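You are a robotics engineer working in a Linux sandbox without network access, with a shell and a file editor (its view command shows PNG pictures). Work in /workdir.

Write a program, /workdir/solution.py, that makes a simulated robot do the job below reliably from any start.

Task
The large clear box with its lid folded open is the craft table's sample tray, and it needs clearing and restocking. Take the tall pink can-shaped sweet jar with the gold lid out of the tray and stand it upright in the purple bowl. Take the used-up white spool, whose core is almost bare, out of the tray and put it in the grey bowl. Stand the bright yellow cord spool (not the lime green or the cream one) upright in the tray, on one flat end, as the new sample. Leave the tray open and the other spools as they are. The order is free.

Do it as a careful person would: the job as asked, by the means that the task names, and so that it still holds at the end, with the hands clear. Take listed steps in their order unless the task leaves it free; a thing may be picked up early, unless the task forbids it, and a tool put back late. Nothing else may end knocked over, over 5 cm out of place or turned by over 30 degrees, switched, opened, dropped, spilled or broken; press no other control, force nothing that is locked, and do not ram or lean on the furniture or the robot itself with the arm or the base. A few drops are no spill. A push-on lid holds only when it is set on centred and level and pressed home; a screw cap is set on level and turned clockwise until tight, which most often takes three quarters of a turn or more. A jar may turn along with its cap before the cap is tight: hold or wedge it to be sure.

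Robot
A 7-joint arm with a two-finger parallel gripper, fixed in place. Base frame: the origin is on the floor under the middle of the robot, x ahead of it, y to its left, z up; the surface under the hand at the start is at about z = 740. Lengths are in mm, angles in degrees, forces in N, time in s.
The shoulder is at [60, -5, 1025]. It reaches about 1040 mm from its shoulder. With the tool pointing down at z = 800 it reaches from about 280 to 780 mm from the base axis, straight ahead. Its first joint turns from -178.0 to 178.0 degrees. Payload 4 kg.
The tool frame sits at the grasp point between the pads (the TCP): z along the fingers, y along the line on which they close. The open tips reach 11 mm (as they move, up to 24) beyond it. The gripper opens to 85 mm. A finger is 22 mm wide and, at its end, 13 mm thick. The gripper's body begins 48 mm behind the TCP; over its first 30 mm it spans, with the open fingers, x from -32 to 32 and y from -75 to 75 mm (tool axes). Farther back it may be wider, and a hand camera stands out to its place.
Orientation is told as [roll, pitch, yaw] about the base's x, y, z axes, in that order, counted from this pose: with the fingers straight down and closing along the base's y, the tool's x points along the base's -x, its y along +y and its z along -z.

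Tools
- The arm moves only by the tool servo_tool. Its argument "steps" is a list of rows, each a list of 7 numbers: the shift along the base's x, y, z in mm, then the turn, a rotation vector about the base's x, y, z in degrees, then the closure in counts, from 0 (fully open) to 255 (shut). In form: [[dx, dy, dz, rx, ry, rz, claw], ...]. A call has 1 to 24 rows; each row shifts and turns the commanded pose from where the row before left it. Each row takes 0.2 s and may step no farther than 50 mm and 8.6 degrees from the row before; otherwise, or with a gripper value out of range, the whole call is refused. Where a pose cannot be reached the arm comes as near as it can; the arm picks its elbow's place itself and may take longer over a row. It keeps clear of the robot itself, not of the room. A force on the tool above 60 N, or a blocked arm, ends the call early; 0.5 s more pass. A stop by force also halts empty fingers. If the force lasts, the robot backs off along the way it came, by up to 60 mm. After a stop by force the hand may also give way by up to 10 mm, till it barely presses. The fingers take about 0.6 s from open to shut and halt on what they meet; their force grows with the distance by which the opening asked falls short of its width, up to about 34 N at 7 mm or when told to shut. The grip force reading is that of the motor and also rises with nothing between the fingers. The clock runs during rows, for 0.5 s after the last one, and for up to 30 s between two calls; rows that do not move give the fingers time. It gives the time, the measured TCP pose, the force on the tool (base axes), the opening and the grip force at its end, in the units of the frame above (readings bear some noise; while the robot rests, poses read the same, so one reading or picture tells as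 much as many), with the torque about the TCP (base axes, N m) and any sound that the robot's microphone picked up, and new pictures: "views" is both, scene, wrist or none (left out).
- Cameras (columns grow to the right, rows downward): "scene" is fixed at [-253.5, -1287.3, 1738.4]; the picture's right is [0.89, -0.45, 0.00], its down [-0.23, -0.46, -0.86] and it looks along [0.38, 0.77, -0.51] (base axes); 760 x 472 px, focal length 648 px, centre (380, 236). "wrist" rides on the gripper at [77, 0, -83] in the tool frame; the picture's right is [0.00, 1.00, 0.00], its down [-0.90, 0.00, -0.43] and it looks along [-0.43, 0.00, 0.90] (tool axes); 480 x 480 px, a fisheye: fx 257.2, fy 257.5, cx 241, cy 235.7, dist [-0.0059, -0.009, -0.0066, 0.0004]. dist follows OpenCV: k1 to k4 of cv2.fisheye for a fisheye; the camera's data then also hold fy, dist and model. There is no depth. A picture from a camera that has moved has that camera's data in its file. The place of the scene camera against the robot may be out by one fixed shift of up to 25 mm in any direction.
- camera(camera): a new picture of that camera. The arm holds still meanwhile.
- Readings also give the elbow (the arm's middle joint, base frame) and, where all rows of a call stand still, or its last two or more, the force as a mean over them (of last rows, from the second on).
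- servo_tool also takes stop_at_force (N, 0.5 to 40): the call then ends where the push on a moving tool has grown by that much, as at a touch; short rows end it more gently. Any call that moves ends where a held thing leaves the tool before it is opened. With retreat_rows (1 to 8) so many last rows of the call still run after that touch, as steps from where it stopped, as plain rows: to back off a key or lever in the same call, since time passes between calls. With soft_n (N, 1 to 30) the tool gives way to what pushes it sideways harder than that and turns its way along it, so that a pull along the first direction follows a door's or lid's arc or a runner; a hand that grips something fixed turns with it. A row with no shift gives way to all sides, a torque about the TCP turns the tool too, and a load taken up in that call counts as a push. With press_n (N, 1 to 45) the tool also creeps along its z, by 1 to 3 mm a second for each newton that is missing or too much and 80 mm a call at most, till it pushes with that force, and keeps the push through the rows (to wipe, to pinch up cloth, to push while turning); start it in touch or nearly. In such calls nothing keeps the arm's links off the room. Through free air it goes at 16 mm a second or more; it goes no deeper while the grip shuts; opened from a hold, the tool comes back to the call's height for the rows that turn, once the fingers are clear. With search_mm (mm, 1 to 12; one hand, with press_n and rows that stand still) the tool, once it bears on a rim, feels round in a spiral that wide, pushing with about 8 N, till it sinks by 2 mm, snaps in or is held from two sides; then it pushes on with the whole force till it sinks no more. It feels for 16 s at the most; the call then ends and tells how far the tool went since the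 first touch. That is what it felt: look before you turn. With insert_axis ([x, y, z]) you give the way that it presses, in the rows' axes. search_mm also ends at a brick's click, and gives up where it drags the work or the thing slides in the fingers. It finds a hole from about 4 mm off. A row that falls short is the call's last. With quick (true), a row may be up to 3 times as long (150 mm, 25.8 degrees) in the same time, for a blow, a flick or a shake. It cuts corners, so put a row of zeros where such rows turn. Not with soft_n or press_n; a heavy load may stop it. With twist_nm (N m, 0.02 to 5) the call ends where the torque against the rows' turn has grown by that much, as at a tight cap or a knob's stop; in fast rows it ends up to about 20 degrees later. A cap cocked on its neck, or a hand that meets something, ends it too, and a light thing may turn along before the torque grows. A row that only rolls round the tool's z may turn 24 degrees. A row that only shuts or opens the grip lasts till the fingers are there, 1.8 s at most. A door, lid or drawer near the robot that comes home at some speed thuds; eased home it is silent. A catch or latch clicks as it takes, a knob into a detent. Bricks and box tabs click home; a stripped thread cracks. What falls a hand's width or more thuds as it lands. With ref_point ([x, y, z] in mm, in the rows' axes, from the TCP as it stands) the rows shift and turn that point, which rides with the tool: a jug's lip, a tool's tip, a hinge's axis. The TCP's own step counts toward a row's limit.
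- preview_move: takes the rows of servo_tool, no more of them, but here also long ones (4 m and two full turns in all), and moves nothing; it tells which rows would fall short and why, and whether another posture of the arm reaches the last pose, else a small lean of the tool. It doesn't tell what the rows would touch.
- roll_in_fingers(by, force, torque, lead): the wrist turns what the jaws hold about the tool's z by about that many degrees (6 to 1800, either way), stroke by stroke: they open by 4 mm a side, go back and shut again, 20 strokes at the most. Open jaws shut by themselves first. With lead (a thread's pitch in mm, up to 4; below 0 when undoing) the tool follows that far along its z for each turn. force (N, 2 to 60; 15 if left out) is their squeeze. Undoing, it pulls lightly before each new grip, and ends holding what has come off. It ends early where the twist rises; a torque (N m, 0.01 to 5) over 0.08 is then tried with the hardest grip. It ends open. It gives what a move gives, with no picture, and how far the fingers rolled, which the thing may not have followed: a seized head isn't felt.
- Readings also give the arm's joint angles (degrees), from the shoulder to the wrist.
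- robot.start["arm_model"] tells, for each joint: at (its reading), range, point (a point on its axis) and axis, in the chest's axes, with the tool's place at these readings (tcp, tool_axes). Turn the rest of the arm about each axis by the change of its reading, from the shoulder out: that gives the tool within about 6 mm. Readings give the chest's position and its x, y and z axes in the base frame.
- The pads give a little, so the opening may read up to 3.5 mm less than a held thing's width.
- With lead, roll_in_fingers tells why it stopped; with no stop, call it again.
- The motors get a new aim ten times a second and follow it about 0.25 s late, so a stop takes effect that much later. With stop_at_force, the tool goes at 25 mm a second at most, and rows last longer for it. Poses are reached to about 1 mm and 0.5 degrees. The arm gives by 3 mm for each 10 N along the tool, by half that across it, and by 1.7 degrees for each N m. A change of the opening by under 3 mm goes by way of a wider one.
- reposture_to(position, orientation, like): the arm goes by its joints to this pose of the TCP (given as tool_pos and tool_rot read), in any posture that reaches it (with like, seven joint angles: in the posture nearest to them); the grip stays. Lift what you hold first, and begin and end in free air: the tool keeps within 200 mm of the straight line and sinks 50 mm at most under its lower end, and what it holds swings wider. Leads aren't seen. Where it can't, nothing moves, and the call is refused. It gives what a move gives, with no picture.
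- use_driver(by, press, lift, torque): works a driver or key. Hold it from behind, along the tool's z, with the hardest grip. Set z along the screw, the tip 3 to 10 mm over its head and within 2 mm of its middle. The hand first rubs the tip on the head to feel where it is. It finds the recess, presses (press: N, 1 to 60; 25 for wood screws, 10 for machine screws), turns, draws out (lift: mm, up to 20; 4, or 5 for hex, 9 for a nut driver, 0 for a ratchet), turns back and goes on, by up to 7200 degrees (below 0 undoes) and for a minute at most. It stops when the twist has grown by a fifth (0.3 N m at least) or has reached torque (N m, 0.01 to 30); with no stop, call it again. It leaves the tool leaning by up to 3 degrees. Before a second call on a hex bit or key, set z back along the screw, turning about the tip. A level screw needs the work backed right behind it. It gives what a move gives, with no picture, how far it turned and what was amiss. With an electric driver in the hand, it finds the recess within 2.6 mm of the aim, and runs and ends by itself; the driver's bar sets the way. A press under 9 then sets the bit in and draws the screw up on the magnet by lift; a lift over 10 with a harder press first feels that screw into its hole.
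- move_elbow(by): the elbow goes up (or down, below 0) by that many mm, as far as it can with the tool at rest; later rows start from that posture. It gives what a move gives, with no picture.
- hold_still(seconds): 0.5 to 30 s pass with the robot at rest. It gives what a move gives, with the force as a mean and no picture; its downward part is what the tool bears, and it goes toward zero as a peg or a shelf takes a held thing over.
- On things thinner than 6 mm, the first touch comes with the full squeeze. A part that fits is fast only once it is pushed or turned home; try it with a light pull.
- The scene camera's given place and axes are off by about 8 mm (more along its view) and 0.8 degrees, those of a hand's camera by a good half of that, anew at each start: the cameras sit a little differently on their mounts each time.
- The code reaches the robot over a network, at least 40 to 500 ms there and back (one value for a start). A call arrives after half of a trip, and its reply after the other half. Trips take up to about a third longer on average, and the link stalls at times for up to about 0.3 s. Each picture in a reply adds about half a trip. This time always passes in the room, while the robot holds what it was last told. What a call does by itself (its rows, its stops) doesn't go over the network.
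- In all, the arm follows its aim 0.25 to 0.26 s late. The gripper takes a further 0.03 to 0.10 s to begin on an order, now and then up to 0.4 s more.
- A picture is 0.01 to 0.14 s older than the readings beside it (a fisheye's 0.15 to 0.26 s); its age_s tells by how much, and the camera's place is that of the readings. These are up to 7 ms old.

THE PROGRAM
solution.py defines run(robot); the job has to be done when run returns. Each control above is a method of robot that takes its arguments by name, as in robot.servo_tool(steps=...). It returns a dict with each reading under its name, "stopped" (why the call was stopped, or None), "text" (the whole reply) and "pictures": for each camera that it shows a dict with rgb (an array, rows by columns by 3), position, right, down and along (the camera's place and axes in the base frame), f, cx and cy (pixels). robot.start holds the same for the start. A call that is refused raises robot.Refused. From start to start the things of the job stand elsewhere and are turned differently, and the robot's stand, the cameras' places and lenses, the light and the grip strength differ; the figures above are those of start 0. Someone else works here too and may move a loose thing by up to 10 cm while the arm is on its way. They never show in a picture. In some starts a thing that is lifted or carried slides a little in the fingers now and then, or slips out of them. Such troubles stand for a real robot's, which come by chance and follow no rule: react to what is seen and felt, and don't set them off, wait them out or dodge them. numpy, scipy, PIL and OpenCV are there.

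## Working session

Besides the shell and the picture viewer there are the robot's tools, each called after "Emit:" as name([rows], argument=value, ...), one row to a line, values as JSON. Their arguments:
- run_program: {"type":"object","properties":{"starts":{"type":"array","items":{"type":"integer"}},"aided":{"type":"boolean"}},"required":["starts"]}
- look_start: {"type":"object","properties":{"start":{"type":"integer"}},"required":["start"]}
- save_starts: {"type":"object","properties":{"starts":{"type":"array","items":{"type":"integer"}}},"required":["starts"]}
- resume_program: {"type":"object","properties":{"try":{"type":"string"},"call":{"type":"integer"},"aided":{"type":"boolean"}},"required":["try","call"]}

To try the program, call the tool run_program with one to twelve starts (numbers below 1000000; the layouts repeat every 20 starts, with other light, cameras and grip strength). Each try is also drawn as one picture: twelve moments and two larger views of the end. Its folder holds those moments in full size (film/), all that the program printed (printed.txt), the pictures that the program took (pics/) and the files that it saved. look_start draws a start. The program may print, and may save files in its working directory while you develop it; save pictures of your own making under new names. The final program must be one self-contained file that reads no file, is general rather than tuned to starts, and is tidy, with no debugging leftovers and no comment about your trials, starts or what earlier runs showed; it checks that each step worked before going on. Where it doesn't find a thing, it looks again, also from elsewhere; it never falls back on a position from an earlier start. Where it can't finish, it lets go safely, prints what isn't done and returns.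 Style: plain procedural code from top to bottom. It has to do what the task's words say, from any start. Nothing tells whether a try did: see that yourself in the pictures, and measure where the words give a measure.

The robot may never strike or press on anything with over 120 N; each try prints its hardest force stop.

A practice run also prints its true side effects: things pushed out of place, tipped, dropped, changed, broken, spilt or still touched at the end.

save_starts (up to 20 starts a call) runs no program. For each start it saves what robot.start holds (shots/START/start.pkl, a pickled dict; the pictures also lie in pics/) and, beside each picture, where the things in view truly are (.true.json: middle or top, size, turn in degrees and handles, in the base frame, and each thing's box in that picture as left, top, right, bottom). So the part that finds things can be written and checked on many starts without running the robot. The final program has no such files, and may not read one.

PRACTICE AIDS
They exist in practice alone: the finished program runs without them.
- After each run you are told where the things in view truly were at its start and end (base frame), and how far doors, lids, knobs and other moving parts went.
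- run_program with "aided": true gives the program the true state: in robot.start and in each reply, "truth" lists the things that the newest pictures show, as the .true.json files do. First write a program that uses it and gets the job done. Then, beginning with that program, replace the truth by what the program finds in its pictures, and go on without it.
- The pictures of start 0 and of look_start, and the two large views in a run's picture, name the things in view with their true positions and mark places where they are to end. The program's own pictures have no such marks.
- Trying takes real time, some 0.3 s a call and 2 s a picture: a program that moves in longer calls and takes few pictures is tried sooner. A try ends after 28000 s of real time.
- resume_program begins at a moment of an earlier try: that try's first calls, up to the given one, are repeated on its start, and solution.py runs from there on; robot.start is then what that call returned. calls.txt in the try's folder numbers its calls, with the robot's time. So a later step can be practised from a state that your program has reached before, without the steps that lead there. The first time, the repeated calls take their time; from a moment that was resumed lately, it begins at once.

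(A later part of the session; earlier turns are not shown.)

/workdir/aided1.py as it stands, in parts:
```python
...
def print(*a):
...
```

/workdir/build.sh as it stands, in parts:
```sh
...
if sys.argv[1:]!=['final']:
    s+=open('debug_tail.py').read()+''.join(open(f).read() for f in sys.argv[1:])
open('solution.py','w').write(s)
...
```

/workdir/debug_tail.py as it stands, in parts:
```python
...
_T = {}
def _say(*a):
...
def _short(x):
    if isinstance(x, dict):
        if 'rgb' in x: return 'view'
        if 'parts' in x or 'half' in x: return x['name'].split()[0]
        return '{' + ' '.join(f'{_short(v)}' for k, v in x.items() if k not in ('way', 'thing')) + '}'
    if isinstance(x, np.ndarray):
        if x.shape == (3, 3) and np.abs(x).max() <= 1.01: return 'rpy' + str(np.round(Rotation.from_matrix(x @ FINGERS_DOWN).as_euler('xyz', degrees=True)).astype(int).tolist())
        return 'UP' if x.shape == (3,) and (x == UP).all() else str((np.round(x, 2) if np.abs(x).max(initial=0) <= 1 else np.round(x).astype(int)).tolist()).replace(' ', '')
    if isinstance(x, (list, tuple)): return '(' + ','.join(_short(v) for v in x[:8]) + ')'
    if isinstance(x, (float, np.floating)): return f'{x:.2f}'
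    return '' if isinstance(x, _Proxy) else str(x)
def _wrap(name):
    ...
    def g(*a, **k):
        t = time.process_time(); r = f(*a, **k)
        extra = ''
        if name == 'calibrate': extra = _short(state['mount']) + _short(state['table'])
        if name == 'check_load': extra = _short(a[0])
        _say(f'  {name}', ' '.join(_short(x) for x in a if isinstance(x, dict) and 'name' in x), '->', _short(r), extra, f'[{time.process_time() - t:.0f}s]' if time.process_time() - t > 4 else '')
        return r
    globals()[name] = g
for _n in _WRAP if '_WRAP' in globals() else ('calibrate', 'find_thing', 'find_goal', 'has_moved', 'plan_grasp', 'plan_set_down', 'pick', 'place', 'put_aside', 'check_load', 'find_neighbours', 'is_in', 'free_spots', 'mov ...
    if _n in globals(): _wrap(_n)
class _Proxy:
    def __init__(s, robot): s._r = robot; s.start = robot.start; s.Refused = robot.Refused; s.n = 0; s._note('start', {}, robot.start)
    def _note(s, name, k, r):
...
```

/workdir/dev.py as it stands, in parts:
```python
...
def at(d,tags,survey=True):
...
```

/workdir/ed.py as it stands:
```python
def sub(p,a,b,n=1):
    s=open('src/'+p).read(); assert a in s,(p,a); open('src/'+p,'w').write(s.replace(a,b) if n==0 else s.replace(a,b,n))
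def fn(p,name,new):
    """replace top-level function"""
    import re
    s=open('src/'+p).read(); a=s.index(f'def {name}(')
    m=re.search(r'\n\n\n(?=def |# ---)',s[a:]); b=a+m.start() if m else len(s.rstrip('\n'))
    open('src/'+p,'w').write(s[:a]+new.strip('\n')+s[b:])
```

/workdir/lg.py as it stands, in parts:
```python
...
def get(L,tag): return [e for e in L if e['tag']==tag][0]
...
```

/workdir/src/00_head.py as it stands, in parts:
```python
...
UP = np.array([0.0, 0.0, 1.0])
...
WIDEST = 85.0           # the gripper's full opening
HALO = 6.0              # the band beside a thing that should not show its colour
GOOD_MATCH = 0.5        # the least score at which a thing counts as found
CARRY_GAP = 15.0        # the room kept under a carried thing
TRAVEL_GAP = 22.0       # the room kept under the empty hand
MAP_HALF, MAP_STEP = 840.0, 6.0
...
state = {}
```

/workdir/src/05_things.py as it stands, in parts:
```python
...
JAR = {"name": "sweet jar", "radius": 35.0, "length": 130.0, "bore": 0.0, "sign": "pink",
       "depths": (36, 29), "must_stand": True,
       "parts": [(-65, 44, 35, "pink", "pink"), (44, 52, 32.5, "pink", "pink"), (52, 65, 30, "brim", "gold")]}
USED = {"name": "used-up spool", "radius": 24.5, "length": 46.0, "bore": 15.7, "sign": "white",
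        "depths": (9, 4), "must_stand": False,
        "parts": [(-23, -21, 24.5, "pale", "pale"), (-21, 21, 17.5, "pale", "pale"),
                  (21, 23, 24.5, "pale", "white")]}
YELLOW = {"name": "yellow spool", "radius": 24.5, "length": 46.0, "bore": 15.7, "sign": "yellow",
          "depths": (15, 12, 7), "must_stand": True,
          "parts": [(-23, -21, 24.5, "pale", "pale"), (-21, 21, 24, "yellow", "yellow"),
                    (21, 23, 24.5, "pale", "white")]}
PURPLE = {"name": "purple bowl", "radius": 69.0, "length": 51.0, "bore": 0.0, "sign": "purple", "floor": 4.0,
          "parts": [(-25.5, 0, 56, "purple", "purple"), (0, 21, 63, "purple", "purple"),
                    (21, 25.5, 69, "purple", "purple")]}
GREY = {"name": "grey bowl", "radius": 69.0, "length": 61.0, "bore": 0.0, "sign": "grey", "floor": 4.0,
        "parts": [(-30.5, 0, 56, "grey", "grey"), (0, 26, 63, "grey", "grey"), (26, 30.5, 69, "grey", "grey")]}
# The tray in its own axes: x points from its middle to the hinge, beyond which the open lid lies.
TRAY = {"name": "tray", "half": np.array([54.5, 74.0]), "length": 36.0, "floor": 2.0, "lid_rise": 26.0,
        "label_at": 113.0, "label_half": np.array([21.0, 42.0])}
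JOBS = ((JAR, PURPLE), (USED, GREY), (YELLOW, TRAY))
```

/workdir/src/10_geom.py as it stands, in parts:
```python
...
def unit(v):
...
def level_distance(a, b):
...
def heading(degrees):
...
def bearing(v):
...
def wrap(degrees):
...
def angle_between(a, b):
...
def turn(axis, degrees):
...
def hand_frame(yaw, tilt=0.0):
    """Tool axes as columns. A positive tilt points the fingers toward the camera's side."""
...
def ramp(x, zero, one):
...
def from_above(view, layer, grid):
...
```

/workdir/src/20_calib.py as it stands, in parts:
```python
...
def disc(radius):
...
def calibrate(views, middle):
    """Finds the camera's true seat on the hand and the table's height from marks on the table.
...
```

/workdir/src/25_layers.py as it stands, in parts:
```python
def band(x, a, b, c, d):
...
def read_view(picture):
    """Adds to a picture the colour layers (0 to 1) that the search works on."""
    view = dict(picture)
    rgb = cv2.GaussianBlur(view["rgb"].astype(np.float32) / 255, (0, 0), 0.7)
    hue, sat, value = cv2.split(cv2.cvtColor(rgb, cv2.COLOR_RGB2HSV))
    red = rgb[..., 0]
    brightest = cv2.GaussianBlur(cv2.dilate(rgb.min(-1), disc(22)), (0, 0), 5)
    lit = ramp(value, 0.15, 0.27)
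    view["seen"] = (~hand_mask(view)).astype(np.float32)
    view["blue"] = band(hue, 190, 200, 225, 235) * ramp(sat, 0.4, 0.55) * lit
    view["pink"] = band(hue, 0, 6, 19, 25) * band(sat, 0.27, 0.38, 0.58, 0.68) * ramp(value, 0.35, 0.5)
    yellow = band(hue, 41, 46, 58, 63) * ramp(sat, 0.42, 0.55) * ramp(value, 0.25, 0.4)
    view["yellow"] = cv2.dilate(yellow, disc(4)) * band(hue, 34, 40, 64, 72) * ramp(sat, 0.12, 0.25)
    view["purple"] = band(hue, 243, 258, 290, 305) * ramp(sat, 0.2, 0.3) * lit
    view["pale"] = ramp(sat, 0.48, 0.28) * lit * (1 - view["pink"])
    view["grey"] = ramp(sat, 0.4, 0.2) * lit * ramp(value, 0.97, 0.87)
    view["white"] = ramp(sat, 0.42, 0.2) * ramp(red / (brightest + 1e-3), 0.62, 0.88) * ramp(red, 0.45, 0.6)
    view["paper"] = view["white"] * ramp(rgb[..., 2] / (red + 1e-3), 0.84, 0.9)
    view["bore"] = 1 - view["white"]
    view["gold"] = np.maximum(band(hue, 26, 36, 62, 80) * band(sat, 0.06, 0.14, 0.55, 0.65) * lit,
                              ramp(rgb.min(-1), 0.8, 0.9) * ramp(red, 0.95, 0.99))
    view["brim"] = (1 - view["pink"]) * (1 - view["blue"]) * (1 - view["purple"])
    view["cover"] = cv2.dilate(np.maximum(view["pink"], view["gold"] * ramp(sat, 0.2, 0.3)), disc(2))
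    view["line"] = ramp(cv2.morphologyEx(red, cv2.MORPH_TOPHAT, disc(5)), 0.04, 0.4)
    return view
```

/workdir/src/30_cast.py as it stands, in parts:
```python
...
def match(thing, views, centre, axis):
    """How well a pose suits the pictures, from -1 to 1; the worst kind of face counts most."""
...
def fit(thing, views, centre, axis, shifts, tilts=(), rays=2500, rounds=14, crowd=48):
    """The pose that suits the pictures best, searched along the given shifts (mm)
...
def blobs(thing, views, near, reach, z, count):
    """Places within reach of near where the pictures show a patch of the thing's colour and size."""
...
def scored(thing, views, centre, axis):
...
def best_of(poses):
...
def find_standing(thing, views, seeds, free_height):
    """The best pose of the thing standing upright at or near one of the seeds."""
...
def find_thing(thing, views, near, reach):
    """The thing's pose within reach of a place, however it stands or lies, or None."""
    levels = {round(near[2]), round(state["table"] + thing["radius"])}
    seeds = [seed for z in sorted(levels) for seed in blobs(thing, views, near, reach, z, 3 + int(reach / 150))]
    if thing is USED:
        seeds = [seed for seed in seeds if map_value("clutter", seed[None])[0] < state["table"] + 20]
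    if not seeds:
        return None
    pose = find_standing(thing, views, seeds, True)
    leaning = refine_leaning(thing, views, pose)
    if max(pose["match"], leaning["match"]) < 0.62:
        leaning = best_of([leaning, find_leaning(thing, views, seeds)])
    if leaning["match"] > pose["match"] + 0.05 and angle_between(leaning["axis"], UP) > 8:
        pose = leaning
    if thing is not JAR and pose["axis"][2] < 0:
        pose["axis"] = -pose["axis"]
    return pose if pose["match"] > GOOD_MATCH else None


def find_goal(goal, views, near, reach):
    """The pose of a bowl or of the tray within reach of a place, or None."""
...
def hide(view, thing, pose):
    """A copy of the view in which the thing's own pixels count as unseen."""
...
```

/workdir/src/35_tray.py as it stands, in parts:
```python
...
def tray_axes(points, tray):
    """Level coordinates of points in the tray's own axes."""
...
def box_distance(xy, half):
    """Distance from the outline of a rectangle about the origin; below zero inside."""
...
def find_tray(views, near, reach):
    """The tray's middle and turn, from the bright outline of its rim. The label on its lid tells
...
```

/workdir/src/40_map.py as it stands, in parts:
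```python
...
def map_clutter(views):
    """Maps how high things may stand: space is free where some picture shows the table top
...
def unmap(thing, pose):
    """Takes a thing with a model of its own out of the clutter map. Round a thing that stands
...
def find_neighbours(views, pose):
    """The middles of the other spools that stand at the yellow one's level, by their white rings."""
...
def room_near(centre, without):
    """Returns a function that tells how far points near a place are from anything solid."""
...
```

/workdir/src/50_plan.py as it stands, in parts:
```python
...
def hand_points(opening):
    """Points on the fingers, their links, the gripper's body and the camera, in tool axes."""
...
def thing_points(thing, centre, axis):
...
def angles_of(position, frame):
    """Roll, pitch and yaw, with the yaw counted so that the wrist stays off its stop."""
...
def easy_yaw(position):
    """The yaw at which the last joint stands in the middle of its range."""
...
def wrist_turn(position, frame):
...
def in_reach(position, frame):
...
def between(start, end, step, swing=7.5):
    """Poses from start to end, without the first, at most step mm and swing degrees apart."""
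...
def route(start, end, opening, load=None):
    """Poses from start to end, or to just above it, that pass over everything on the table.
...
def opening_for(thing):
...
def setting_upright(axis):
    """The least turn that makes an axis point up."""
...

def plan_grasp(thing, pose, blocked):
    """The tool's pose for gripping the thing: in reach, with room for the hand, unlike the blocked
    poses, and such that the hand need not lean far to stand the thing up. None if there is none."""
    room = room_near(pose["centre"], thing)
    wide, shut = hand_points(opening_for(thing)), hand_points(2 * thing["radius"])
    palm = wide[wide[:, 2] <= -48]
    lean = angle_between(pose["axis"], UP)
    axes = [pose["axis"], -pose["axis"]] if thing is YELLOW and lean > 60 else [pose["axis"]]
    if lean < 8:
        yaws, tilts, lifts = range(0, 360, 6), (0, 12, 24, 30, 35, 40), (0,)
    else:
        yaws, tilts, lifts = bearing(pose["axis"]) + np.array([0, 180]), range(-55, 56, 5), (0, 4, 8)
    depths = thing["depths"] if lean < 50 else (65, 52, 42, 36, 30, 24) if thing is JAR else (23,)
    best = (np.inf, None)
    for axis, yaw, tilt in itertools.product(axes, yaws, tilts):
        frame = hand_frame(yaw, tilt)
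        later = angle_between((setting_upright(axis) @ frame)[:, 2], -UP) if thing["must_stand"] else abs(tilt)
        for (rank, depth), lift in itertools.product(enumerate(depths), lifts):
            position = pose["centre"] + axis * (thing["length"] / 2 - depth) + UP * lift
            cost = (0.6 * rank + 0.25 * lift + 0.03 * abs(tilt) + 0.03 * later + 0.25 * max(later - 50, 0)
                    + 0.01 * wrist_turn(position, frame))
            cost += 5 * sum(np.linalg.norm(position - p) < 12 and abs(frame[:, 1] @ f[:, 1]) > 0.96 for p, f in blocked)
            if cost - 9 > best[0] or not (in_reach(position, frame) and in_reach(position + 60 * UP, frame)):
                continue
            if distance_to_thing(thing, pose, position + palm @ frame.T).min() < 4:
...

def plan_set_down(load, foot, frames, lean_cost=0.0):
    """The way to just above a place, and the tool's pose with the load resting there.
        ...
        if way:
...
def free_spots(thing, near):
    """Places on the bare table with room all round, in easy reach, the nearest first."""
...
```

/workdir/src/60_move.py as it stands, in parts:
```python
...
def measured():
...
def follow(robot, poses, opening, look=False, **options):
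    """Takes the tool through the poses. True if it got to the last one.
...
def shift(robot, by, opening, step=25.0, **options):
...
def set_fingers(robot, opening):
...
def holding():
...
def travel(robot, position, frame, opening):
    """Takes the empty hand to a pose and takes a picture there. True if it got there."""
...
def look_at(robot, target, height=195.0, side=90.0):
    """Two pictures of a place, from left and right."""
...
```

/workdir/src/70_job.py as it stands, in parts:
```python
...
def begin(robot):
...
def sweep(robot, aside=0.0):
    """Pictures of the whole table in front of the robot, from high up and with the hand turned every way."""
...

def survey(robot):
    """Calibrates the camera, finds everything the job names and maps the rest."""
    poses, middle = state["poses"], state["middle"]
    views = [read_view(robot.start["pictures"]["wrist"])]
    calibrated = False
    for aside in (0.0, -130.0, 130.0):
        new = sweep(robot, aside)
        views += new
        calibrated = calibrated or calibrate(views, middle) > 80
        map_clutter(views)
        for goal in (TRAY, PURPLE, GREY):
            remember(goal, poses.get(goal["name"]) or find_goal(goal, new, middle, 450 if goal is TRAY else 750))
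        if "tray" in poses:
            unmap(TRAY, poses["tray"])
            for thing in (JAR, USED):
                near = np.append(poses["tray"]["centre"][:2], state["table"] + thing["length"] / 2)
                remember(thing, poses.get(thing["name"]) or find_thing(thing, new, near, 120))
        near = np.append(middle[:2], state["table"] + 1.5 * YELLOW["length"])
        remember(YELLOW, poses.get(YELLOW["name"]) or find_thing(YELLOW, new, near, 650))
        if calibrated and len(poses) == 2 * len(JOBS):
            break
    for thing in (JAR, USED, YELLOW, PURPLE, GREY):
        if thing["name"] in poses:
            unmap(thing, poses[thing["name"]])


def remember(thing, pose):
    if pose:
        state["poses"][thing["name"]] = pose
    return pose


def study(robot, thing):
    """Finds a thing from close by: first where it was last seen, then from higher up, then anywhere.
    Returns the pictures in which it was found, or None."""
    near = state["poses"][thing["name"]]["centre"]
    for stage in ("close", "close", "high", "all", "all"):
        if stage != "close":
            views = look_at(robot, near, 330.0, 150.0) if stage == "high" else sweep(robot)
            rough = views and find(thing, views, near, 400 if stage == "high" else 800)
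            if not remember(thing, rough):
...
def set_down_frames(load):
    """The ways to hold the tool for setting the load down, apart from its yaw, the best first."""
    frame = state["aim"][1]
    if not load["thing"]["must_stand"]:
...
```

View /workdir/v/a.png

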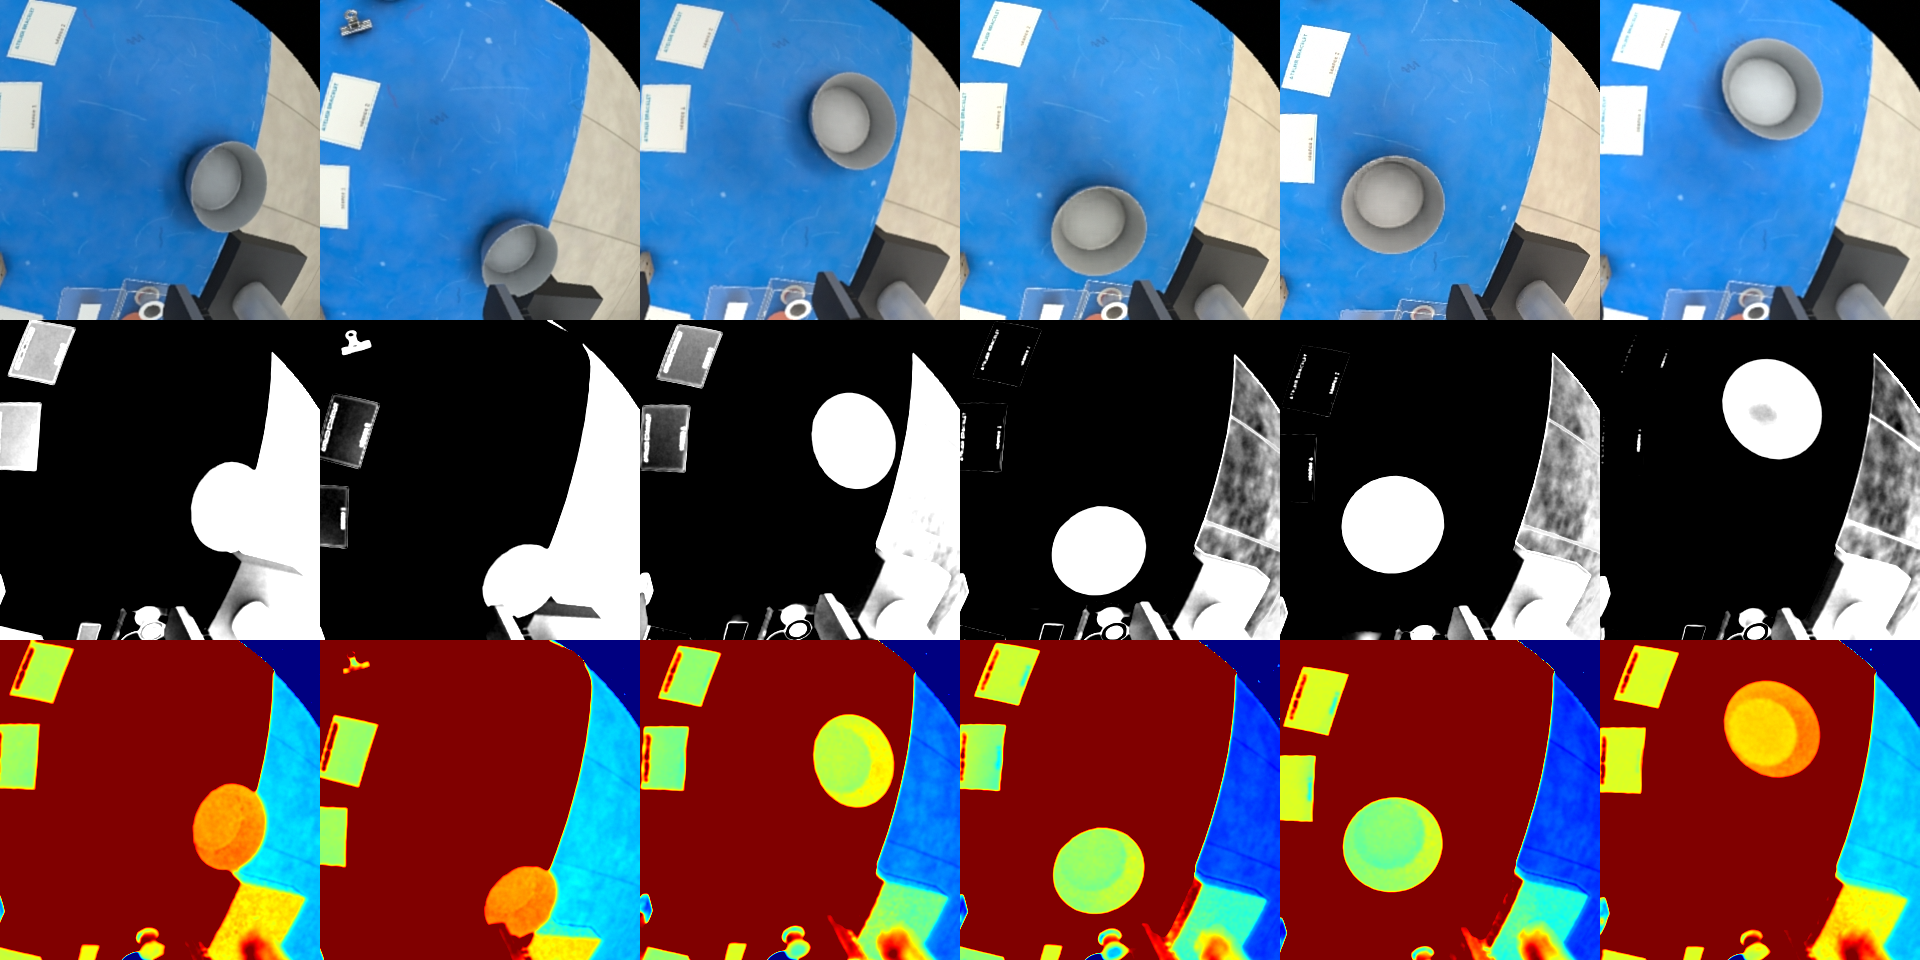

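```bash
cd /workdir && python3 - <<'E'
from ed import *
sub('25_layers.py','''ramp(value, 0.97, 0.87)''','''ramp(value, 0.97, 0.87) * ramp(coolness, 0.78, 0.88)''')
sub('25_layers.py','''ramp(rgb[..., 2] / (red + 1e-3), 0.84, 0.9)''','''ramp(coolness, 0.84, 0.9)''')
sub('25_layers.py','''    red = rgb[..., 0]
''','''    red = rgb[..., 0]
    coolness = rgb[..., 2] / (red + 1e-3)
''')
s=open('src/25_layers.py').read()
a=s.index('    view["gold"]');b=s.index('    view["line"]')
s=s[:a]+'''    view["brim"] = (1 - view["pink"]) * (1 - view["blue"] * ramp(sat, 0.55, 0.68)) * (1 - view["purple"])
    gold = band(hue, 26, 36, 62, 80) * band(sat, 0.06, 0.14, 0.55, 0.65) * lit
    glare = ramp(rgb.min(-1), 0.8, 0.9) * ramp(red, 0.95, 0.99)
    view["gold"] = np.maximum(np.maximum(gold, glare), 0.75 * view["brim"])
    view["cover"] = cv2.dilate(np.maximum(view["pink"], gold * ramp(sat, 0.2, 0.3)), disc(2))
'''+s[b:]
open('src/25_layers.py','w').write(s)
sub('05_things.py','''        "parts": [(-30.5, 0, 56, "grey", "grey"), (0, 26, 63, "grey", "grey"), (26, 30.5, 69, "grey", "grey")]}''','''        "parts": [(26, 30.5, 69, "grey", "grey")]}''')
sub('05_things.py','"depths": (36, 29), "must_stand": True,','"depths": (36, 29), "leg": 60.0, "must_stand": True,')
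sub('05_things.py','"depths": (9, 4), "must_stand": False,','"depths": (9, 4, -3, -8, -12), "leg": 160.0, "must_stand": False,')
sub('05_things.py','"depths": (15, 12, 7), "must_stand": True,','"depths": (15, 12, 7, 0, -7, -12), "leg": 160.0, "must_stand": True,')
sub('05_things.py','the best first.\n','the best first;\n# "leg" is how far it is carried between two checks.\n')
sub('00_head.py','CARRY_GAP = 15.0','CARRY_GAP = 26.0')
sub('00_head.py','''GOOD_MATCH = 0.5        # the least score at which a thing counts as found
''','''GOOD_MATCH = 0.5        # the least score at which a thing counts as found
FAIR_MATCH = 0.3        # the least score, from afar, at which it is worth a closer look
''')
sub('30_cast.py','''    """The thing's pose within reach of a place, however it stands or lies, or None."""
    levels = {round(near[2]), round(state["table"] + thing["radius"])}
    seeds = [seed for z in sorted(levels) for seed in blobs(thing, views, near, reach, z, 3 + int(reach / 150))]
''','''    """The thing's best pose within reach of a place, however it stands or lies, or None."""
    levels = {near[2], state["table"] + thing["radius"], state["table"] + max(thing["length"] / 2, thing["radius"])}
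    seeds = [seed for z in sorted(levels) for seed in blobs(thing, views, near, reach, z, 3 + int(reach / 150))]
    seeds = [seed for i, seed in enumerate(seeds) if all(np.linalg.norm(seed - s) > 12 for s in seeds[:i])]
''')
sub('30_cast.py','''    return pose if pose["match"] > GOOD_MATCH else None


def find_goal''','''    return pose


def find_goal''')
fn('30_cast.py','find_goal','''
def find_bowl(bowl, views, near, reach):
    near = np.append(near[:2], state["table"] + bowl["length"] / 2)
    return find_standing(bowl, views, [near, *blobs(bowl, views, near, reach, near[2], 5)], False)
''')
fn('30_cast.py','find','''
def find(thing, views, near, reach, least=GOOD_MATCH):
    """Looks for one of the job's things within reach of a place. If the pictures show it,
    its pose is kept in the state and returned."""
    if thing is TRAY:
        pose = find_tray(views, near, reach)
    else:
        pose = (find_bowl if "floor" in thing else find_thing)(thing, views, near, reach)
    if not pose or pose["match"] < least:
        return None
    state["poses"][thing["name"]] = pose
    return pose
''')
sub('50_plan.py','def plan_grasp(thing, pose, blocked):','def plan_grasp(thing, pose, blocked, goal_place):')
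sub('50_plan.py','''    best = (np.inf, None)
    for axis, yaw''','''    must_lean = not in_reach(goal_place + 170 * UP, hand_frame(easy_yaw(goal_place)))
    best = (np.inf, None)
    for axis, yaw''')
sub('50_plan.py','+ 0.01 * wrist_turn(position, frame))\n            cost += 5','+ 0.01 * wrist_turn(position, frame) + 8 * (must_lean and later < 20))\n            cost += 5')
sub('50_plan.py','''and such that the hand need not lean far to stand the thing up. None if there is none."""''','''and such that the hand leans no more than it must at the goal. None if there is none."""''')
fn('50_plan.py','plan_set_down','''
def plan_set_down(load, feet, hover, frames, lean_cost=0.0):
    """The way to hover mm above one of the places, and the tool's pose with the load resting there.
    Of the given tool frames, each at any yaw, the one with most room is taken. None if there is none."""
    thing, start = load["thing"], state["aim"]
    room = room_near(feet[0], thing)
    hand, body = hand_points(opening_for(thing)), thing_points(thing, load["centre"], load["axis"])
    options = []
    for (rank, (foot, level)), yaw in itertools.product(enumerate(itertools.product(feet, frames)), range(0, 360, 10)):
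        frame = turn(UP, yaw) @ level
        position = foot - frame @ load["centre"] * [1, 1, 0] - UP * (body @ frame.T)[:, 2].min()
        if not in_reach(position, frame) or room(position + body @ frame.T + 14 * UP).min() <= 0:
            continue
        free = room(position + hand @ frame.T).min()
        swing = abs(angles_of(position, frame)[2] - angles_of(*start)[2])
        if free > 0:
            options.append((3 * rank + 0.03 * swing + 0.01 * wrist_turn(position, frame) - min(free, 10)
                            + lean_cost * abs(wrap(bearing(frame @ load["axis"]) - easy_yaw(position) + 180)),
                            position, frame))
    for _, position, frame in sorted(options, key=lambda option: option[0])[:12]:
        way = route(start, (position + hover * UP, frame), state["reading"]["finger_gap"], load)
        if way:
            return {"way": way, "rest": (position, frame)}
    return None
''')
s=open('src/70_job.py').read()
s=s[:s.index('def survey')]+'''def survey(robot):
    """Calibrates the camera, finds everything the job names and maps the rest."""
    poses, middle = state["poses"], state["middle"]
    views = [read_view(robot.start["pictures"]["wrist"])]
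    calibrated = False
    for aside in (0.0, -130.0, 130.0):
        new = sweep(robot, aside)
        views += new
        calibrated = calibrated or calibrate(views, middle) > 80
        map_clutter(views)
        for thing in (TRAY, PURPLE, GREY, JAR, USED, YELLOW):
            near, reach = np.append(middle[:2], state["table"] + 1.5 * YELLOW["length"]), 450 if thing is TRAY else 700
            if "tray" in poses and (thing is JAR or thing is USED):
                unmap(TRAY, poses["tray"])
                near, reach = np.append(poses["tray"]["centre"][:2], state["table"] + thing["length"] / 2), 120
            if thing["name"] not in poses:
                find(thing, new, near, reach, FAIR_MATCH)
        if calibrated and len(poses) == 2 * len(JOBS):
            break
    for thing in (TRAY, PURPLE, GREY, JAR, USED, YELLOW):
        if thing["name"] in poses:
            unmap(thing, poses[thing["name"]])


def pose_of(thing):
    return state["poses"][thing["name"]]


def study(robot, thing):
    """Finds a thing from close by: first where it was last seen, then from higher up, then anywhere.
    Returns the pictures in which it was found, or None."""
    for stage in ("close", "high", "all", "all"):
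        if stage != "close":
            near = pose_of(thing)["centre"]
            views = look_at(robot, near, 330.0, 150.0) if stage == "high" else sweep(robot)
            if not (views and find(thing, views, near, 400 if stage == "high" else 800, FAIR_MATCH)):
                continue
        for _ in range(3):
            near = pose_of(thing)["centre"]
            views = look_at(robot, near)
            if len(views) < 2 or not find(thing, views, near, 170):
                break
            if level_distance(pose_of(thing)["centre"], near) < 70:
                return views
    return None


def look_around(views, thing):
    """Brings up to date the poses of the job's other things that stand near this one.
    Those that the pictures should show but do not are marked as doubtful."""
    hidden = [hide(view, thing, pose_of(thing)) for view in views]
    for other in (TRAY, PURPLE, GREY, JAR, USED, YELLOW):
        was = state["poses"].get(other["name"])
        if other is not thing and was and level_distance(was["centre"], pose_of(thing)["centre"]) < 200:
            if not find(other, hidden, was["centre"], 130):
                was["match"] = 0.0


def has_moved(thing):
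    """How far the newest picture shows the thing from where it was (infinite if it is not near there).
    Its pose is brought up to date."""
    views, was = [state["view"]], pose_of(thing)
    now = scored(thing, views, *fit(thing, views, was["centre"], was["axis"], np.eye(3)[:2] * 4, rays=6000, rounds=10))
    if now["match"] < GOOD_MATCH - 0.1:
        return np.inf
    state["poses"][thing["name"]] = now
    return level_distance(now["centre"], was["centre"])


def pick(robot, thing, goal, blocked):
    """Grips the thing where it was just seen. Returns how it sits in the tool's axes, or None.
    A pose on the way to which the fingers met something is added to blocked."""
    pose = pose_of(thing)
    grasp = plan_grasp(thing, pose, blocked, pose_of(goal)["centre"])
    if not grasp:
        return None
    (position, frame), opening = grasp["pose"], opening_for(thing)
    top = thing_points(thing, pose["centre"], pose["axis"])[:, 2].max()
    hover = np.append(position[:2], top + TRAVEL_GAP - (hand_points(opening) @ frame.T)[:, 2].min())
    if not travel(robot, hover, frame, opening) or has_moved(thing) > 7:
        return None
    position = position + pose_of(thing)["centre"] - pose["centre"]
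    above = (np.append(position[:2], hover[2] - 8), frame)
    if not follow(robot, [above] + between(above, (position, frame), 5.0), opening, look=True, stop_at_force=5):
        blocked.append((position, frame))
    elif has_moved(thing) < 7:
        set_fingers(robot, 0)
        widths, gap = [2 * part[2] for part in thing["parts"]], state["reading"]["finger_gap"]
        if min(widths) - 5 < gap < max(widths) + 4:
            position, frame = measured()
            centre = frame.T @ (pose_of(thing)["centre"] - position) * [1, 0, 1]
            return {"thing": thing, "centre": centre, "axis": unit(frame.T @ grasp["axis"] * [1, 0, 1]),
                    "first_centre": centre, "first_gap": gap}
        set_fingers(robot, opening)
    shift(robot, UP * (hover[2] - state["aim"][0][2]), opening)
    return None


def held_pose(load):
    position, frame = measured()
    return {"centre": position + frame @ load["centre"], "axis": frame @ load["axis"]}


def check_load(load):
    """Brings up to date how the load sits in the fingers, where the newest picture shows it has slid."""
    thing, views, (position, frame) = load["thing"], [state["view"]], measured()
    was = scored(thing, views, **held_pose(load))
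    now = best_of(scored(thing, views, *fit(thing, views, was["centre"] - drop * UP, was["axis"],
                                            frame.T[[0, 2]] * 6, frame[:, 1] * 8, rays=1800, rounds=12))
                  for drop in np.arange(0, thing["length"] / 2, 20))
    if now["match"] > max(GOOD_MATCH, was["match"] + 0.12):
        load.update(centre=frame.T @ (now["centre"] - position), axis=frame.T @ now["axis"])


def hangs_loose(load):
    """Whether the load has slid so far that the fingers only hold its end."""
    return (np.linalg.norm(load["centre"] - load["first_centre"]) > 28
            or state["reading"]["finger_gap"] < load["first_gap"] - 6)


def carry(robot, load, way):
    """Goes along the way for one leg, or only lifts if it begins with a lift, and checks the load.
    True if the hand got there with the load."""
    start = state["aim"][0]
    gone = np.array([level_distance(position, start) for position, _ in way])
    lift = [pose for pose, far in zip(way, gone) if far < 0.01]
    if lift and lift[-1][0][2] > start[2] + 12:
        way = lift
    elif gone[-1] > load["thing"]["leg"] + 15:
        way = way[:np.searchsorted(gone, load["thing"]["leg"])]
    arrived = follow(robot, way, 0, look=True) and holding()
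    if arrived:
        check_load(load)
    state["poses"][load["thing"]["name"]] = held_pose(load)
    return arrived


def is_over(plan):
    position, frame = plan["rest"]
    return level_distance(position, state["aim"][0]) < 5 and np.allclose(frame, state["aim"][1], atol=0.03)


def set_down_frames(load):
    """The ways to hold the tool for setting the load down, apart from its yaw, the best first."""
    frame = state["aim"][1]
    if not load["thing"]["must_stand"]:
        return [turn(frame[:, 1], lean) @ frame for lean in (0, 15, -15, 30, -30)]
    axis = frame @ load["axis"]
    return [frame if angle_between(axis, UP) < 4 else setting_upright(axis) @ frame]


def lower_and_release(robot, load, rest):
    """Lowers the load until it touches and lets go. If it meets something well above the floor
    or nothing at all, the hand goes back up with it."""
    thing, start = load["thing"], state["aim"][0]
    touched = not shift(robot, rest - 25 * UP - start, 0, step=5.0, stop_at_force=3)
    state["poses"][thing["name"]] = held_pose(load)
    if holding() and touched and measured()[0][2] < rest[2] + 24:
        set_fingers(robot, opening_for(thing))
    elif holding():
        carry(robot, load, between(state["aim"], (start, state["aim"][1]), 25.0))


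def spots_in(goal):
    """Places on the goal's floor, the best first."""
    pose = pose_of(goal)
    middle = np.append(pose["centre"][:2], state["table"] + goal["floor"])
    return [middle + aside * heading(pose["yaw"] + 90) for aside in (0, 35, -35)] if goal is TRAY else [middle]


def goal_is_there(load, goal, reach=130):
    """Whether the newest picture shows the goal near where it was last seen, or the hand hides that place."""
    view, centre = hide(state["view"], load["thing"], held_pose(load)), pose_of(goal)["centre"]
    rim = centre + UP * goal["length"] / 2 + 62 * np.array([heading(way) for way in range(0, 360, 10)])
    return bool(find(goal, [view], centre, reach)) or from_above(view, "seen", rim).mean() < 0.3


def place(robot, load, goal):
    """Carries the load to the goal, checks that the goal is still under it, and sets it down there.
    The hand may still hold the load afterwards."""
    goal_seen, setbacks = False, 0
    for _ in range(40):
        plan = holding() and setbacks < 4 and plan_set_down(
            load, spots_in(goal), goal["length"] - goal["floor"] + CARRY_GAP, set_down_frames(load))
        if not plan:
            return
        if is_over(plan) and goal_seen:
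            lower_and_release(robot, load, plan["rest"][0])
            setbacks += 1
        elif not carry(robot, load, plan["way"]) or (hangs_loose(load) and not is_over(plan)):
            return
        if holding() and level_distance(held_pose(load)["centre"], pose_of(goal)["centre"]) < 170:
            goal_seen = goal_is_there(load, goal)
            if is_over(plan) and not goal_seen:
                setbacks += 1
                higher = between(state["aim"], (state["aim"][0] + 80 * UP, state["aim"][1]), 25.0)
                if not (carry(robot, load, higher) and goal_is_there(load, goal, 200)):
                    pose_of(goal)["match"] = 0.0
                    return


def put_aside(robot, load):
    """Sets the load down right where it is or on the bare table: standing if the hand can do that,
    else turned so that it is easier to stand up next time. The hand may still hold it afterwards."""
    below = np.append(held_pose(load)["centre"][:2], state["table"])
    spots = [below] + free_spots(load["thing"], below)
    for stand, spot in itertools.product((True, False), spots):
        for _ in range(12):
            frames = set_down_frames(load) if stand else [state["aim"][1]]
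            plan = holding() and plan_set_down(load, [spot], CARRY_GAP, frames, 0.0 if stand else 0.1)
            if plan and is_over(plan):
                lower_and_release(robot, load, plan["rest"][0])
                break
            if not (plan and carry(robot, load, plan["way"])):
                break


def let_go(robot):
    """Lowers what the hand still holds onto whatever is under it, and opens."""
    if holding():
        shift(robot, UP * (state["table"] - state["aim"][0][2]), 0, step=5.0, stop_at_force=3)
        set_fingers(robot, min(WIDEST, state["reading"]["finger_gap"] + 14))


def is_in(thing, goal):
    """Whether the thing, as last seen, rests on the goal's floor, and stands upright if it has to."""
    pose, target = pose_of(thing), pose_of(goal)
    lowest = thing_points(thing, pose["centre"], pose["axis"])[:, 2].min()
    if goal is TRAY:
        inside = box_distance(tray_axes(pose["centre"], target), TRAY["half"]) < -0.7 * thing["radius"]
    else:
        inside = level_distance(pose["centre"], target["centre"]) < goal["radius"] - thing["radius"]
    stands = angle_between(pose["axis"], UP) < 8 or not thing["must_stand"]
    return inside and stands and lowest < state["table"] + 18


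def move_into(robot, thing, goal):
    """Gets one thing to its goal. True once the pictures show it there."""
    blocked = []
    for tries_left in range(8, -1, -1):
        if pose_of(goal)["match"] < GOOD_MATCH + 0.1 and not study(robot, goal):
            return False
        views = study(robot, thing)
        if not views:
            return False
        look_around(views, thing)
        if is_in(thing, goal):
            if pose_of(goal)["match"] >= GOOD_MATCH:
                return True
        elif tries_left:
            if thing is YELLOW and pose_of(thing)["centre"][2] > state["table"] + YELLOW["length"]:
                state["neighbours"] = list(find_neighbours(views, pose_of(thing)))
            load = pick(robot, thing, goal, blocked)
            if load:
                place(robot, load, goal)
            if holding():
                put_aside(robot, load)
                let_go(robot)
    return False


def run(robot):
    begin(robot)
    survey(robot)
    left = {}
    # The earlier steps are looked at once more at the end, in case later work has upset them.
    for thing, goal in JOBS + JOBS[:-1]:
        left.pop(thing["name"], None)
        missing = [part["name"] for part in (thing, goal) if part["name"] not in state["poses"]]
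        if missing:
            left[thing["name"]] = f"the {' and the '.join(missing)} could not be found"
        elif not move_into(robot, thing, goal):
            left[thing["name"]] = f"the {thing['name']} is not in the {goal['name']} as asked"
    shift(robot, UP * max(state["table"] + 220 - state["aim"][0][2], 0), state["opening"])
    print("Not done: " + "; ".join(left.values()) + "." if left else "Done: the tray is cleared and restocked.")
'''
open('src/70_job.py','w').write(s)
s=open('debug_tail.py').read()
s=s.replace("'find_thing', 'find_goal',","'find', 'hangs_loose',").replace("'pick', 'place',","'pick',")
s=s.replace("""        _say(f'  {name}',""","""        if name == 'check_load':
            if _T.get('load') == extra: return r
            _T['load'] = extra
        if name == 'plan_set_down':
            if _T.get('plan') == _short(r): return r
            _T['plan'] = _short(r)
        if name == 'hangs_loose' and not r: return r
        _say(f'  {name}',""")
s=s.replace("if k not in ('way', 'thing')","if k not in ('way', 'thing', 'total', 'first_centre', 'first_gap')")
open('debug_tail.py','w').write(s)
E
./build.sh; cat > t5.py <<'E'
from dev import *
import time
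np.set_printoptions(precision=2,suppress=True)
for d,tags in (('007_start2',[2,3,4,5]),('007_start2',[7,8,9,10]),('007_start3',[2,3,4,5]),('007_start10',[2,3,4,5]),('007_start5',[2,3,4,5])):
    V=at(d,tags);print(d,find(GREY,V,state['middle'],700,0),find(YELLOW,V,np.append(state['middle'][:2],811),700,0))
for t in (27,30,33,36,39,42):
    V=at('007_start2',[t]);state['view']=V[0];state['poses']['sweet jar']=dict(centre=np.array([296,77,789.]),axis=unit([-.31,.9,.3]))
    print(t,has_moved(JAR),pose_of(JAR))
for d,t,c in (('007_start10',11,[1,0,29]),('007_start10',12,[1,0,29]),('005_start0',20,[1,0,29]),('006_start0',11,[0,0,28])):
    V=at(d,[t]);state['view']=V[0];load=dict(thing=JAR,centre=np.array(c,float),axis=np.array([0,0,-1.]));t0=time.time();check_load(load);print(load['centre'],load['axis'],match(JAR,V,**held_pose(load)),time.time()-t0)
E
python3 t5.py | sed 's/np.float64//g; s/array//g'
```

```text
007_start2 {'centre': ([ 269.83, -225.73,  770.5 ]), 'axis': ([0., 0., 1.]), 'match': (0.7286221012269808)} {'centre': ([880.45, 165.31, 808.83]), 'axis': ([0.09, 0.03, 1.  ]), 'match': (0.7031925139552335)}
007_start2 {'centre': ([ 268.61, -226.73,  774.69]), 'axis': ([0., 0., 1.]), 'match': (0.7700127346593076)} {'centre': ([881.86, 161.86, 809.23]), 'axis': ([0., 0., 1.]), 'match': (0.5364543424665407)}
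007_start3 {'centre': ([ 329.75, -315.94,  770.5 ]), 'axis': ([0., 0., 1.]), 'match': (0.9177278457908893)} {'centre': ([884.07, 160.03, 800.21]), 'axis': ([ 0.14, -0.07,  0.99]), 'match': (0.5125742929946837)}
007_start10 {'centre': ([ 441.08, -162.35,  770.5 ]), 'axis': ([0., 0., 1.]), 'match': (0.8502295385827708)} {'centre': ([883.02, 216.03, 809.04]), 'axis': ([0., 0., 1.]), 'match': (0.4925208490915876)}
007_start5 {'centre': ([ 395.64, -131.34,  770.5 ]), 'axis': ([0., 0., 1.]), 'match': (0.9177241399974234)} {'centre': ([881.57, 160.71, 809.71]), 'axis': ([0., 0., 1.]), 'match': (0.537243129900813)}
27 3.609915247977199 {'centre': ([299.57,  76.43, 789.  ]), 'axis': ([-0.31,  0.9 ,  0.3 ]), 'match': (0.8036084463638706)}
30 4.676022478945405 {'centre': ([300.15,  74.85, 789.  ]), 'axis': ([-0.31,  0.9 ,  0.3 ]), 'match': (0.8314222310173405)}
33 4.668650540130041 {'centre': ([300.16,  74.88, 789.  ]), 'axis': ([-0.31,  0.9 ,  0.3 ]), 'match': (0.8157950178850573)}
36 3.1997870143173306 {'centre': ([299.07,  76.1 , 789.  ]), 'axis': ([-0.31,  0.9 ,  0.3 ]), 'match': (0.8042167250205828)}
39 3.457980410495391 {'centre': ([299.46,  77.09, 789.  ]), 'axis': ([-0.31,  0.9 ,  0.3 ]), 'match': (0.7620318009191516)}
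42 3.5566050374304568 {'centre': ([299.3 ,  75.68, 789.  ]), 'axis': ([-0.31,  0.9 ,  0.3 ]), 'match': (0.8070645828254472)}
[-2.57  0.   78.44] [ 0.02  0.   -1.  ] 0.8057577040096047 0.41316771507263184
[-2.94 -0.03 78.75] [ 0.02 -0.   -1.  ] 0.8119743533817869 0.4916248321533203
[-1.1   0.   26.77] [ 0.02 -0.   -1.  ] 0.9662927054795363 0.5313069820404053
[ 0.  0. 28.] [ 0.  0. -1.] 0.9245842791197463 0.5345504283905029
```

Emit:
run_program(starts=[2,3,10], aided=true)

```text
start 2: the program ran to its end; ended at 528 s after 139 calls; force stops 0; side effects: none; picture: runs/008_start2/film.png
truly, at the start (base frame, mm): sealed fruit drop jar middle [320.0, 93.0, 807.0], turned -90.0 degrees; kit bowl middle [393.0, 454.0, 765.0], turned -16.0 degrees; used-up cord spool middle [320.0, 17.0, 765.0], turned -90.0 degrees; slop bowl middle [271.0, -229.0, 770.0], turned -87.0 degrees; cord spool middle [882.0, 165.0, 808.0], turned -90.0 degrees; card box middle [320.0, 60.0, 758.0], turned -90.0 degrees; card box lid middle [432.0, 60.0, 783.0], turned to 170.0 degrees (shut 0.0, open 170.0)
truly, at the end (base frame, mm): sealed fruit drop jar middle [395.0, 454.0, 809.0], turned -92.0 degrees; kit bowl middle [393.0, 454.0, 765.0], turned -16.0 degrees; used-up cord spool middle [271.0, -229.0, 767.0], turned -87.0 degrees; slop bowl middle [271.0, -229.0, 770.0], turned -87.0 degrees; cord spool middle [886.0, 168.0, 808.0], turned -89.0 degrees; card box middle [320.0, 60.0, 758.0], turned -90.0 degrees
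truly, parts that move: card box lid turns from 0 (shut) to 170 (open) degrees: 170 at the start, 170 to 170 on the way, 170 at the end; second jig outer clip lever turns from -2 (shut) to 24 (open) degrees: -2 at the start, -2 to -2 on the way, -2 at the end; second jig sliding post slides from 0 (shut) to 140 (open) mm: 0 at the start, 0 to 0 on the way, 0 at the end; second jig inner clip lever turns from -2 (shut) to 24 (open) degrees: -2 at the start, -2 to -2 on the way, -2 at the end; second jig wing nut turns from 0 (shut) to 180 (open) degrees: 0 at the start, 0 to 0 on the way, 0 at the end; first jig outer clip lever turns from -2 (shut) to 24 (open) degrees: -2 at the start, -2 to -2 on the way, -2 at the end; first jig sliding post slides from 0 (shut) to 140 (open) mm: 0 at the start, 0 to 0 on the way, 0 at the end; red pliers arm turns from 0 (shut) to 10 (open) degrees: -0 at the start, -0 to -0 on the way, -0 at the end
Not done: the yellow spool is not in the tray as asked.

start 3: the program ran to its end; ended at 475 s after 126 calls; force stops 0; side effects: none; picture: runs/008_start3/film.png
truly, at the start (base frame, mm): sealed fruit drop jar middle [320.0, 93.0, 807.0], turned -90.0 degrees; kit bowl middle [395.0, 560.0, 765.0], turned -107.0 degrees; used-up cord spool middle [320.0, 17.0, 765.0], turned -90.0 degrees; slop bowl middle [331.0, -315.0, 770.0], turned 100.0 degrees; cord spool middle [882.0, 165.0, 808.0], turned -90.0 degrees; card box middle [320.0, 60.0, 758.0], turned -90.0 degrees; second jig outer clip lever middle [595.0, -10.0, 829.0], turned to -2.0 degrees (shut -2.0, open 24.0); letter clip middle [612.0, -5.0, 839.0], turned 15.0 degrees; card box lid middle [432.0, 60.0, 783.0], turned to 170.0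 degrees (shut 0.0, open 170.0); workshop card middle [600.0, -260.0, 740.0], turned -85.0 degrees; bracelet jig middle [696.0, 18.0, 784.0], turned 15.0 degrees; second jig sliding post middle [727.0, 27.0, 784.0], slid to 0.0 (shut 0.0, open 140.0); rubber stamp middle [730.0, -270.0, 775.0], turned -84.0 degrees
truly, at the end (base frame, mm): sealed fruit drop jar middle [396.0, 561.0, 809.0], turned -90.0 degrees; kit bowl middle [395.0, 560.0, 765.0], turned -107.0 degrees; used-up cord spool middle [332.0, -314.0, 767.0], turned -90.0 degrees; slop bowl middle [331.0, -315.0, 770.0], turned 100.0 degrees; cord spool middle [886.0, 163.0, 808.0], turned -90.0 degrees; card box middle [320.0, 60.0, 758.0], turned -90.0 degrees; workshop card middle [585.0, -400.0, 740.0], turned -97.0 degrees; workshop card middle [600.0, -260.0, 740.0], turned -85.0 degrees
truly, parts that move: second jig outer clip lever turns from -2 (shut) to 24 (open) degrees: -2 at the start, -2 to -2 on the way, -2 at the end; card box lid turns from 0 (shut) to 170 (open) degrees: 170 at the start, 170 to 170 on the way, 170 at the end; second jig sliding post slides from 0 (shut) to 140 (open) mm: 0 at the start, 0 to 0 on the way, 0 at the end; second jig inner clip lever turns from -2 (shut) to 24 (open) degrees: -2 at the start, -2 to -2 on the way, -2 at the end; second jig wing nut turns from 0 (shut) to 180 (open) degrees: 0 at the start, 0 to 0 on the way, 0 at the end; first jig outer clip lever turns from -2 (shut) to 24 (open) degrees: -2 at the start, -2 to -2 on the way, -2 at the end; first jig sliding post slides from 0 (shut) to 140 (open) mm: 0 at the start, 0 to 0 on the way, 0 at the end; red pliers arm turns from 0 (shut) to 10 (open) degrees: -0 at the start, -0 to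 -0 on the way, -0 at the end
Not done: the yellow spool is not in the tray as asked.

start 10: the program ran to its end; ended at 1119 s after 226 calls; force stops 0; side effects: none; picture: runs/008_start10/film.png
truly, at the start (base frame, mm): sealed fruit drop jar middle [320.0, 143.0, 807.0], turned -90.0 degrees; kit bowl middle [387.0, 332.0, 765.0], turned 177.0 degrees; used-up cord spool middle [320.0, 67.0, 765.0], turned -90.0 degrees; slop bowl middle [441.0, -161.0, 770.0], turned 45.0 degrees; cord spool middle [882.0, 215.0, 808.0], turned -90.0 degrees; card box middle [320.0, 110.0, 758.0], turned -90.0 degrees; card box lid middle [432.0, 110.0, 783.0], turned to 170.0 degrees (shut 0.0, open 170.0); second jig outer clip lever middle [595.0, 40.0, 829.0], turned to -2.0 degrees (shut -2.0, open 24.0); letter clip middle [612.0, 45.0, 839.0], turned 15.0 degrees; complex bracelet instruction sheet middle [670.0, 248.0, 740.0]; simple bracelet instruction sheet middle [670.0, 251.0, 740.0]; first jig outer clip lever middle [641.0, 490.0, 829.0], turned to -2.0 degrees (shut -2.0, open 24.0); letter clip middle [656.0, 480.0, 839.0], turned -34.0 degrees; braid bracelet instruction sheet middle [673.0, 304.0, 741.0]; bracelet jig middle [697.0, 68.0, 784.0], turned 15.0 degrees
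truly, at the end (base frame, mm): sealed fruit drop jar middle [386.0, 330.0, 809.0], turned -90.0 degrees; kit bowl middle [387.0, 332.0, 765.0], turned 177.0 degrees; used-up cord spool middle [442.0, -163.0, 767.0], turned -88.0 degrees; slop bowl middle [441.0, -161.0, 770.0], turned 45.0 degrees; cord spool middle [321.0, 109.0, 765.0], turned -96.0 degrees; card box middle [320.0, 110.0, 758.0], turned -90.0 degrees; second jig outer clip lever middle [595.0, 40.0, 829.0], turned to -2.0 degrees (shut -2.0, open 24.0); card box lid middle [432.0, 110.0, 783.0], turned to 170.0 degrees (shut 0.0, open 170.0); letter clip middle [612.0, 45.0, 839.0], turned 15.0 degrees; bracelet jig middle [697.0, 68.0, 784.0], turned 15.0 degrees; second jig sliding post middle [727.0, 77.0, 784.0], slid to 0.0 (shut 0.0, open 140.0); workshop card middle [600.0, -210.0, 740.0], turned -85.0 degrees; second jig inner clip lever middle [781.0, 91.0, 829.0], turned to -2.0 degrees (shut -2.0, open 24.0); letter clip middle [798.0, 95.0, 839.0], turned 15.0 degrees; complex bracelet instruction sheet middle [670.0, 248.0, 740.0]; simple bracelet instruction sheet middle [670.0, 251.0, 740.0]
truly, parts that move: card box lid turns from 0 (shut) to 170 (open) degrees: 170 at the start, 170 to 170 on the way, 170 at the end; second jig outer clip lever turns from -2 (shut) to 24 (open) degrees: -2 at the start, -2 to -2 on the way, -2 at the end; first jig outer clip lever turns from -2 (shut) to 24 (open) degrees: -2 at the start, -2 to -2 on the way, -2 at the end; spare clip lever turns from -35 (shut) to 24 (open) degrees: -35 at the start, -35 to -35 on the way, -35 at the end; second jig sliding post slides from 0 (shut) to 140 (open) mm: 0 at the start, 0 to 0 on the way, 0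 at the end; second jig inner clip lever turns from -2 (shut) to 24 (open) degrees: -2 at the start, -2 to -2 on the way, -2 at the end; second jig wing nut turns from 0 (shut) to 180 (open) degrees: 0 at the start, 0 to 0 on the way, 0 at the end; first jig inner clip lever turns from -2 (shut) to 24 (open) degrees: -2 at the start, -2 to -2 on the way, -2 at the end
Not done: the used-up spool is not in the grey bowl as asked.
```

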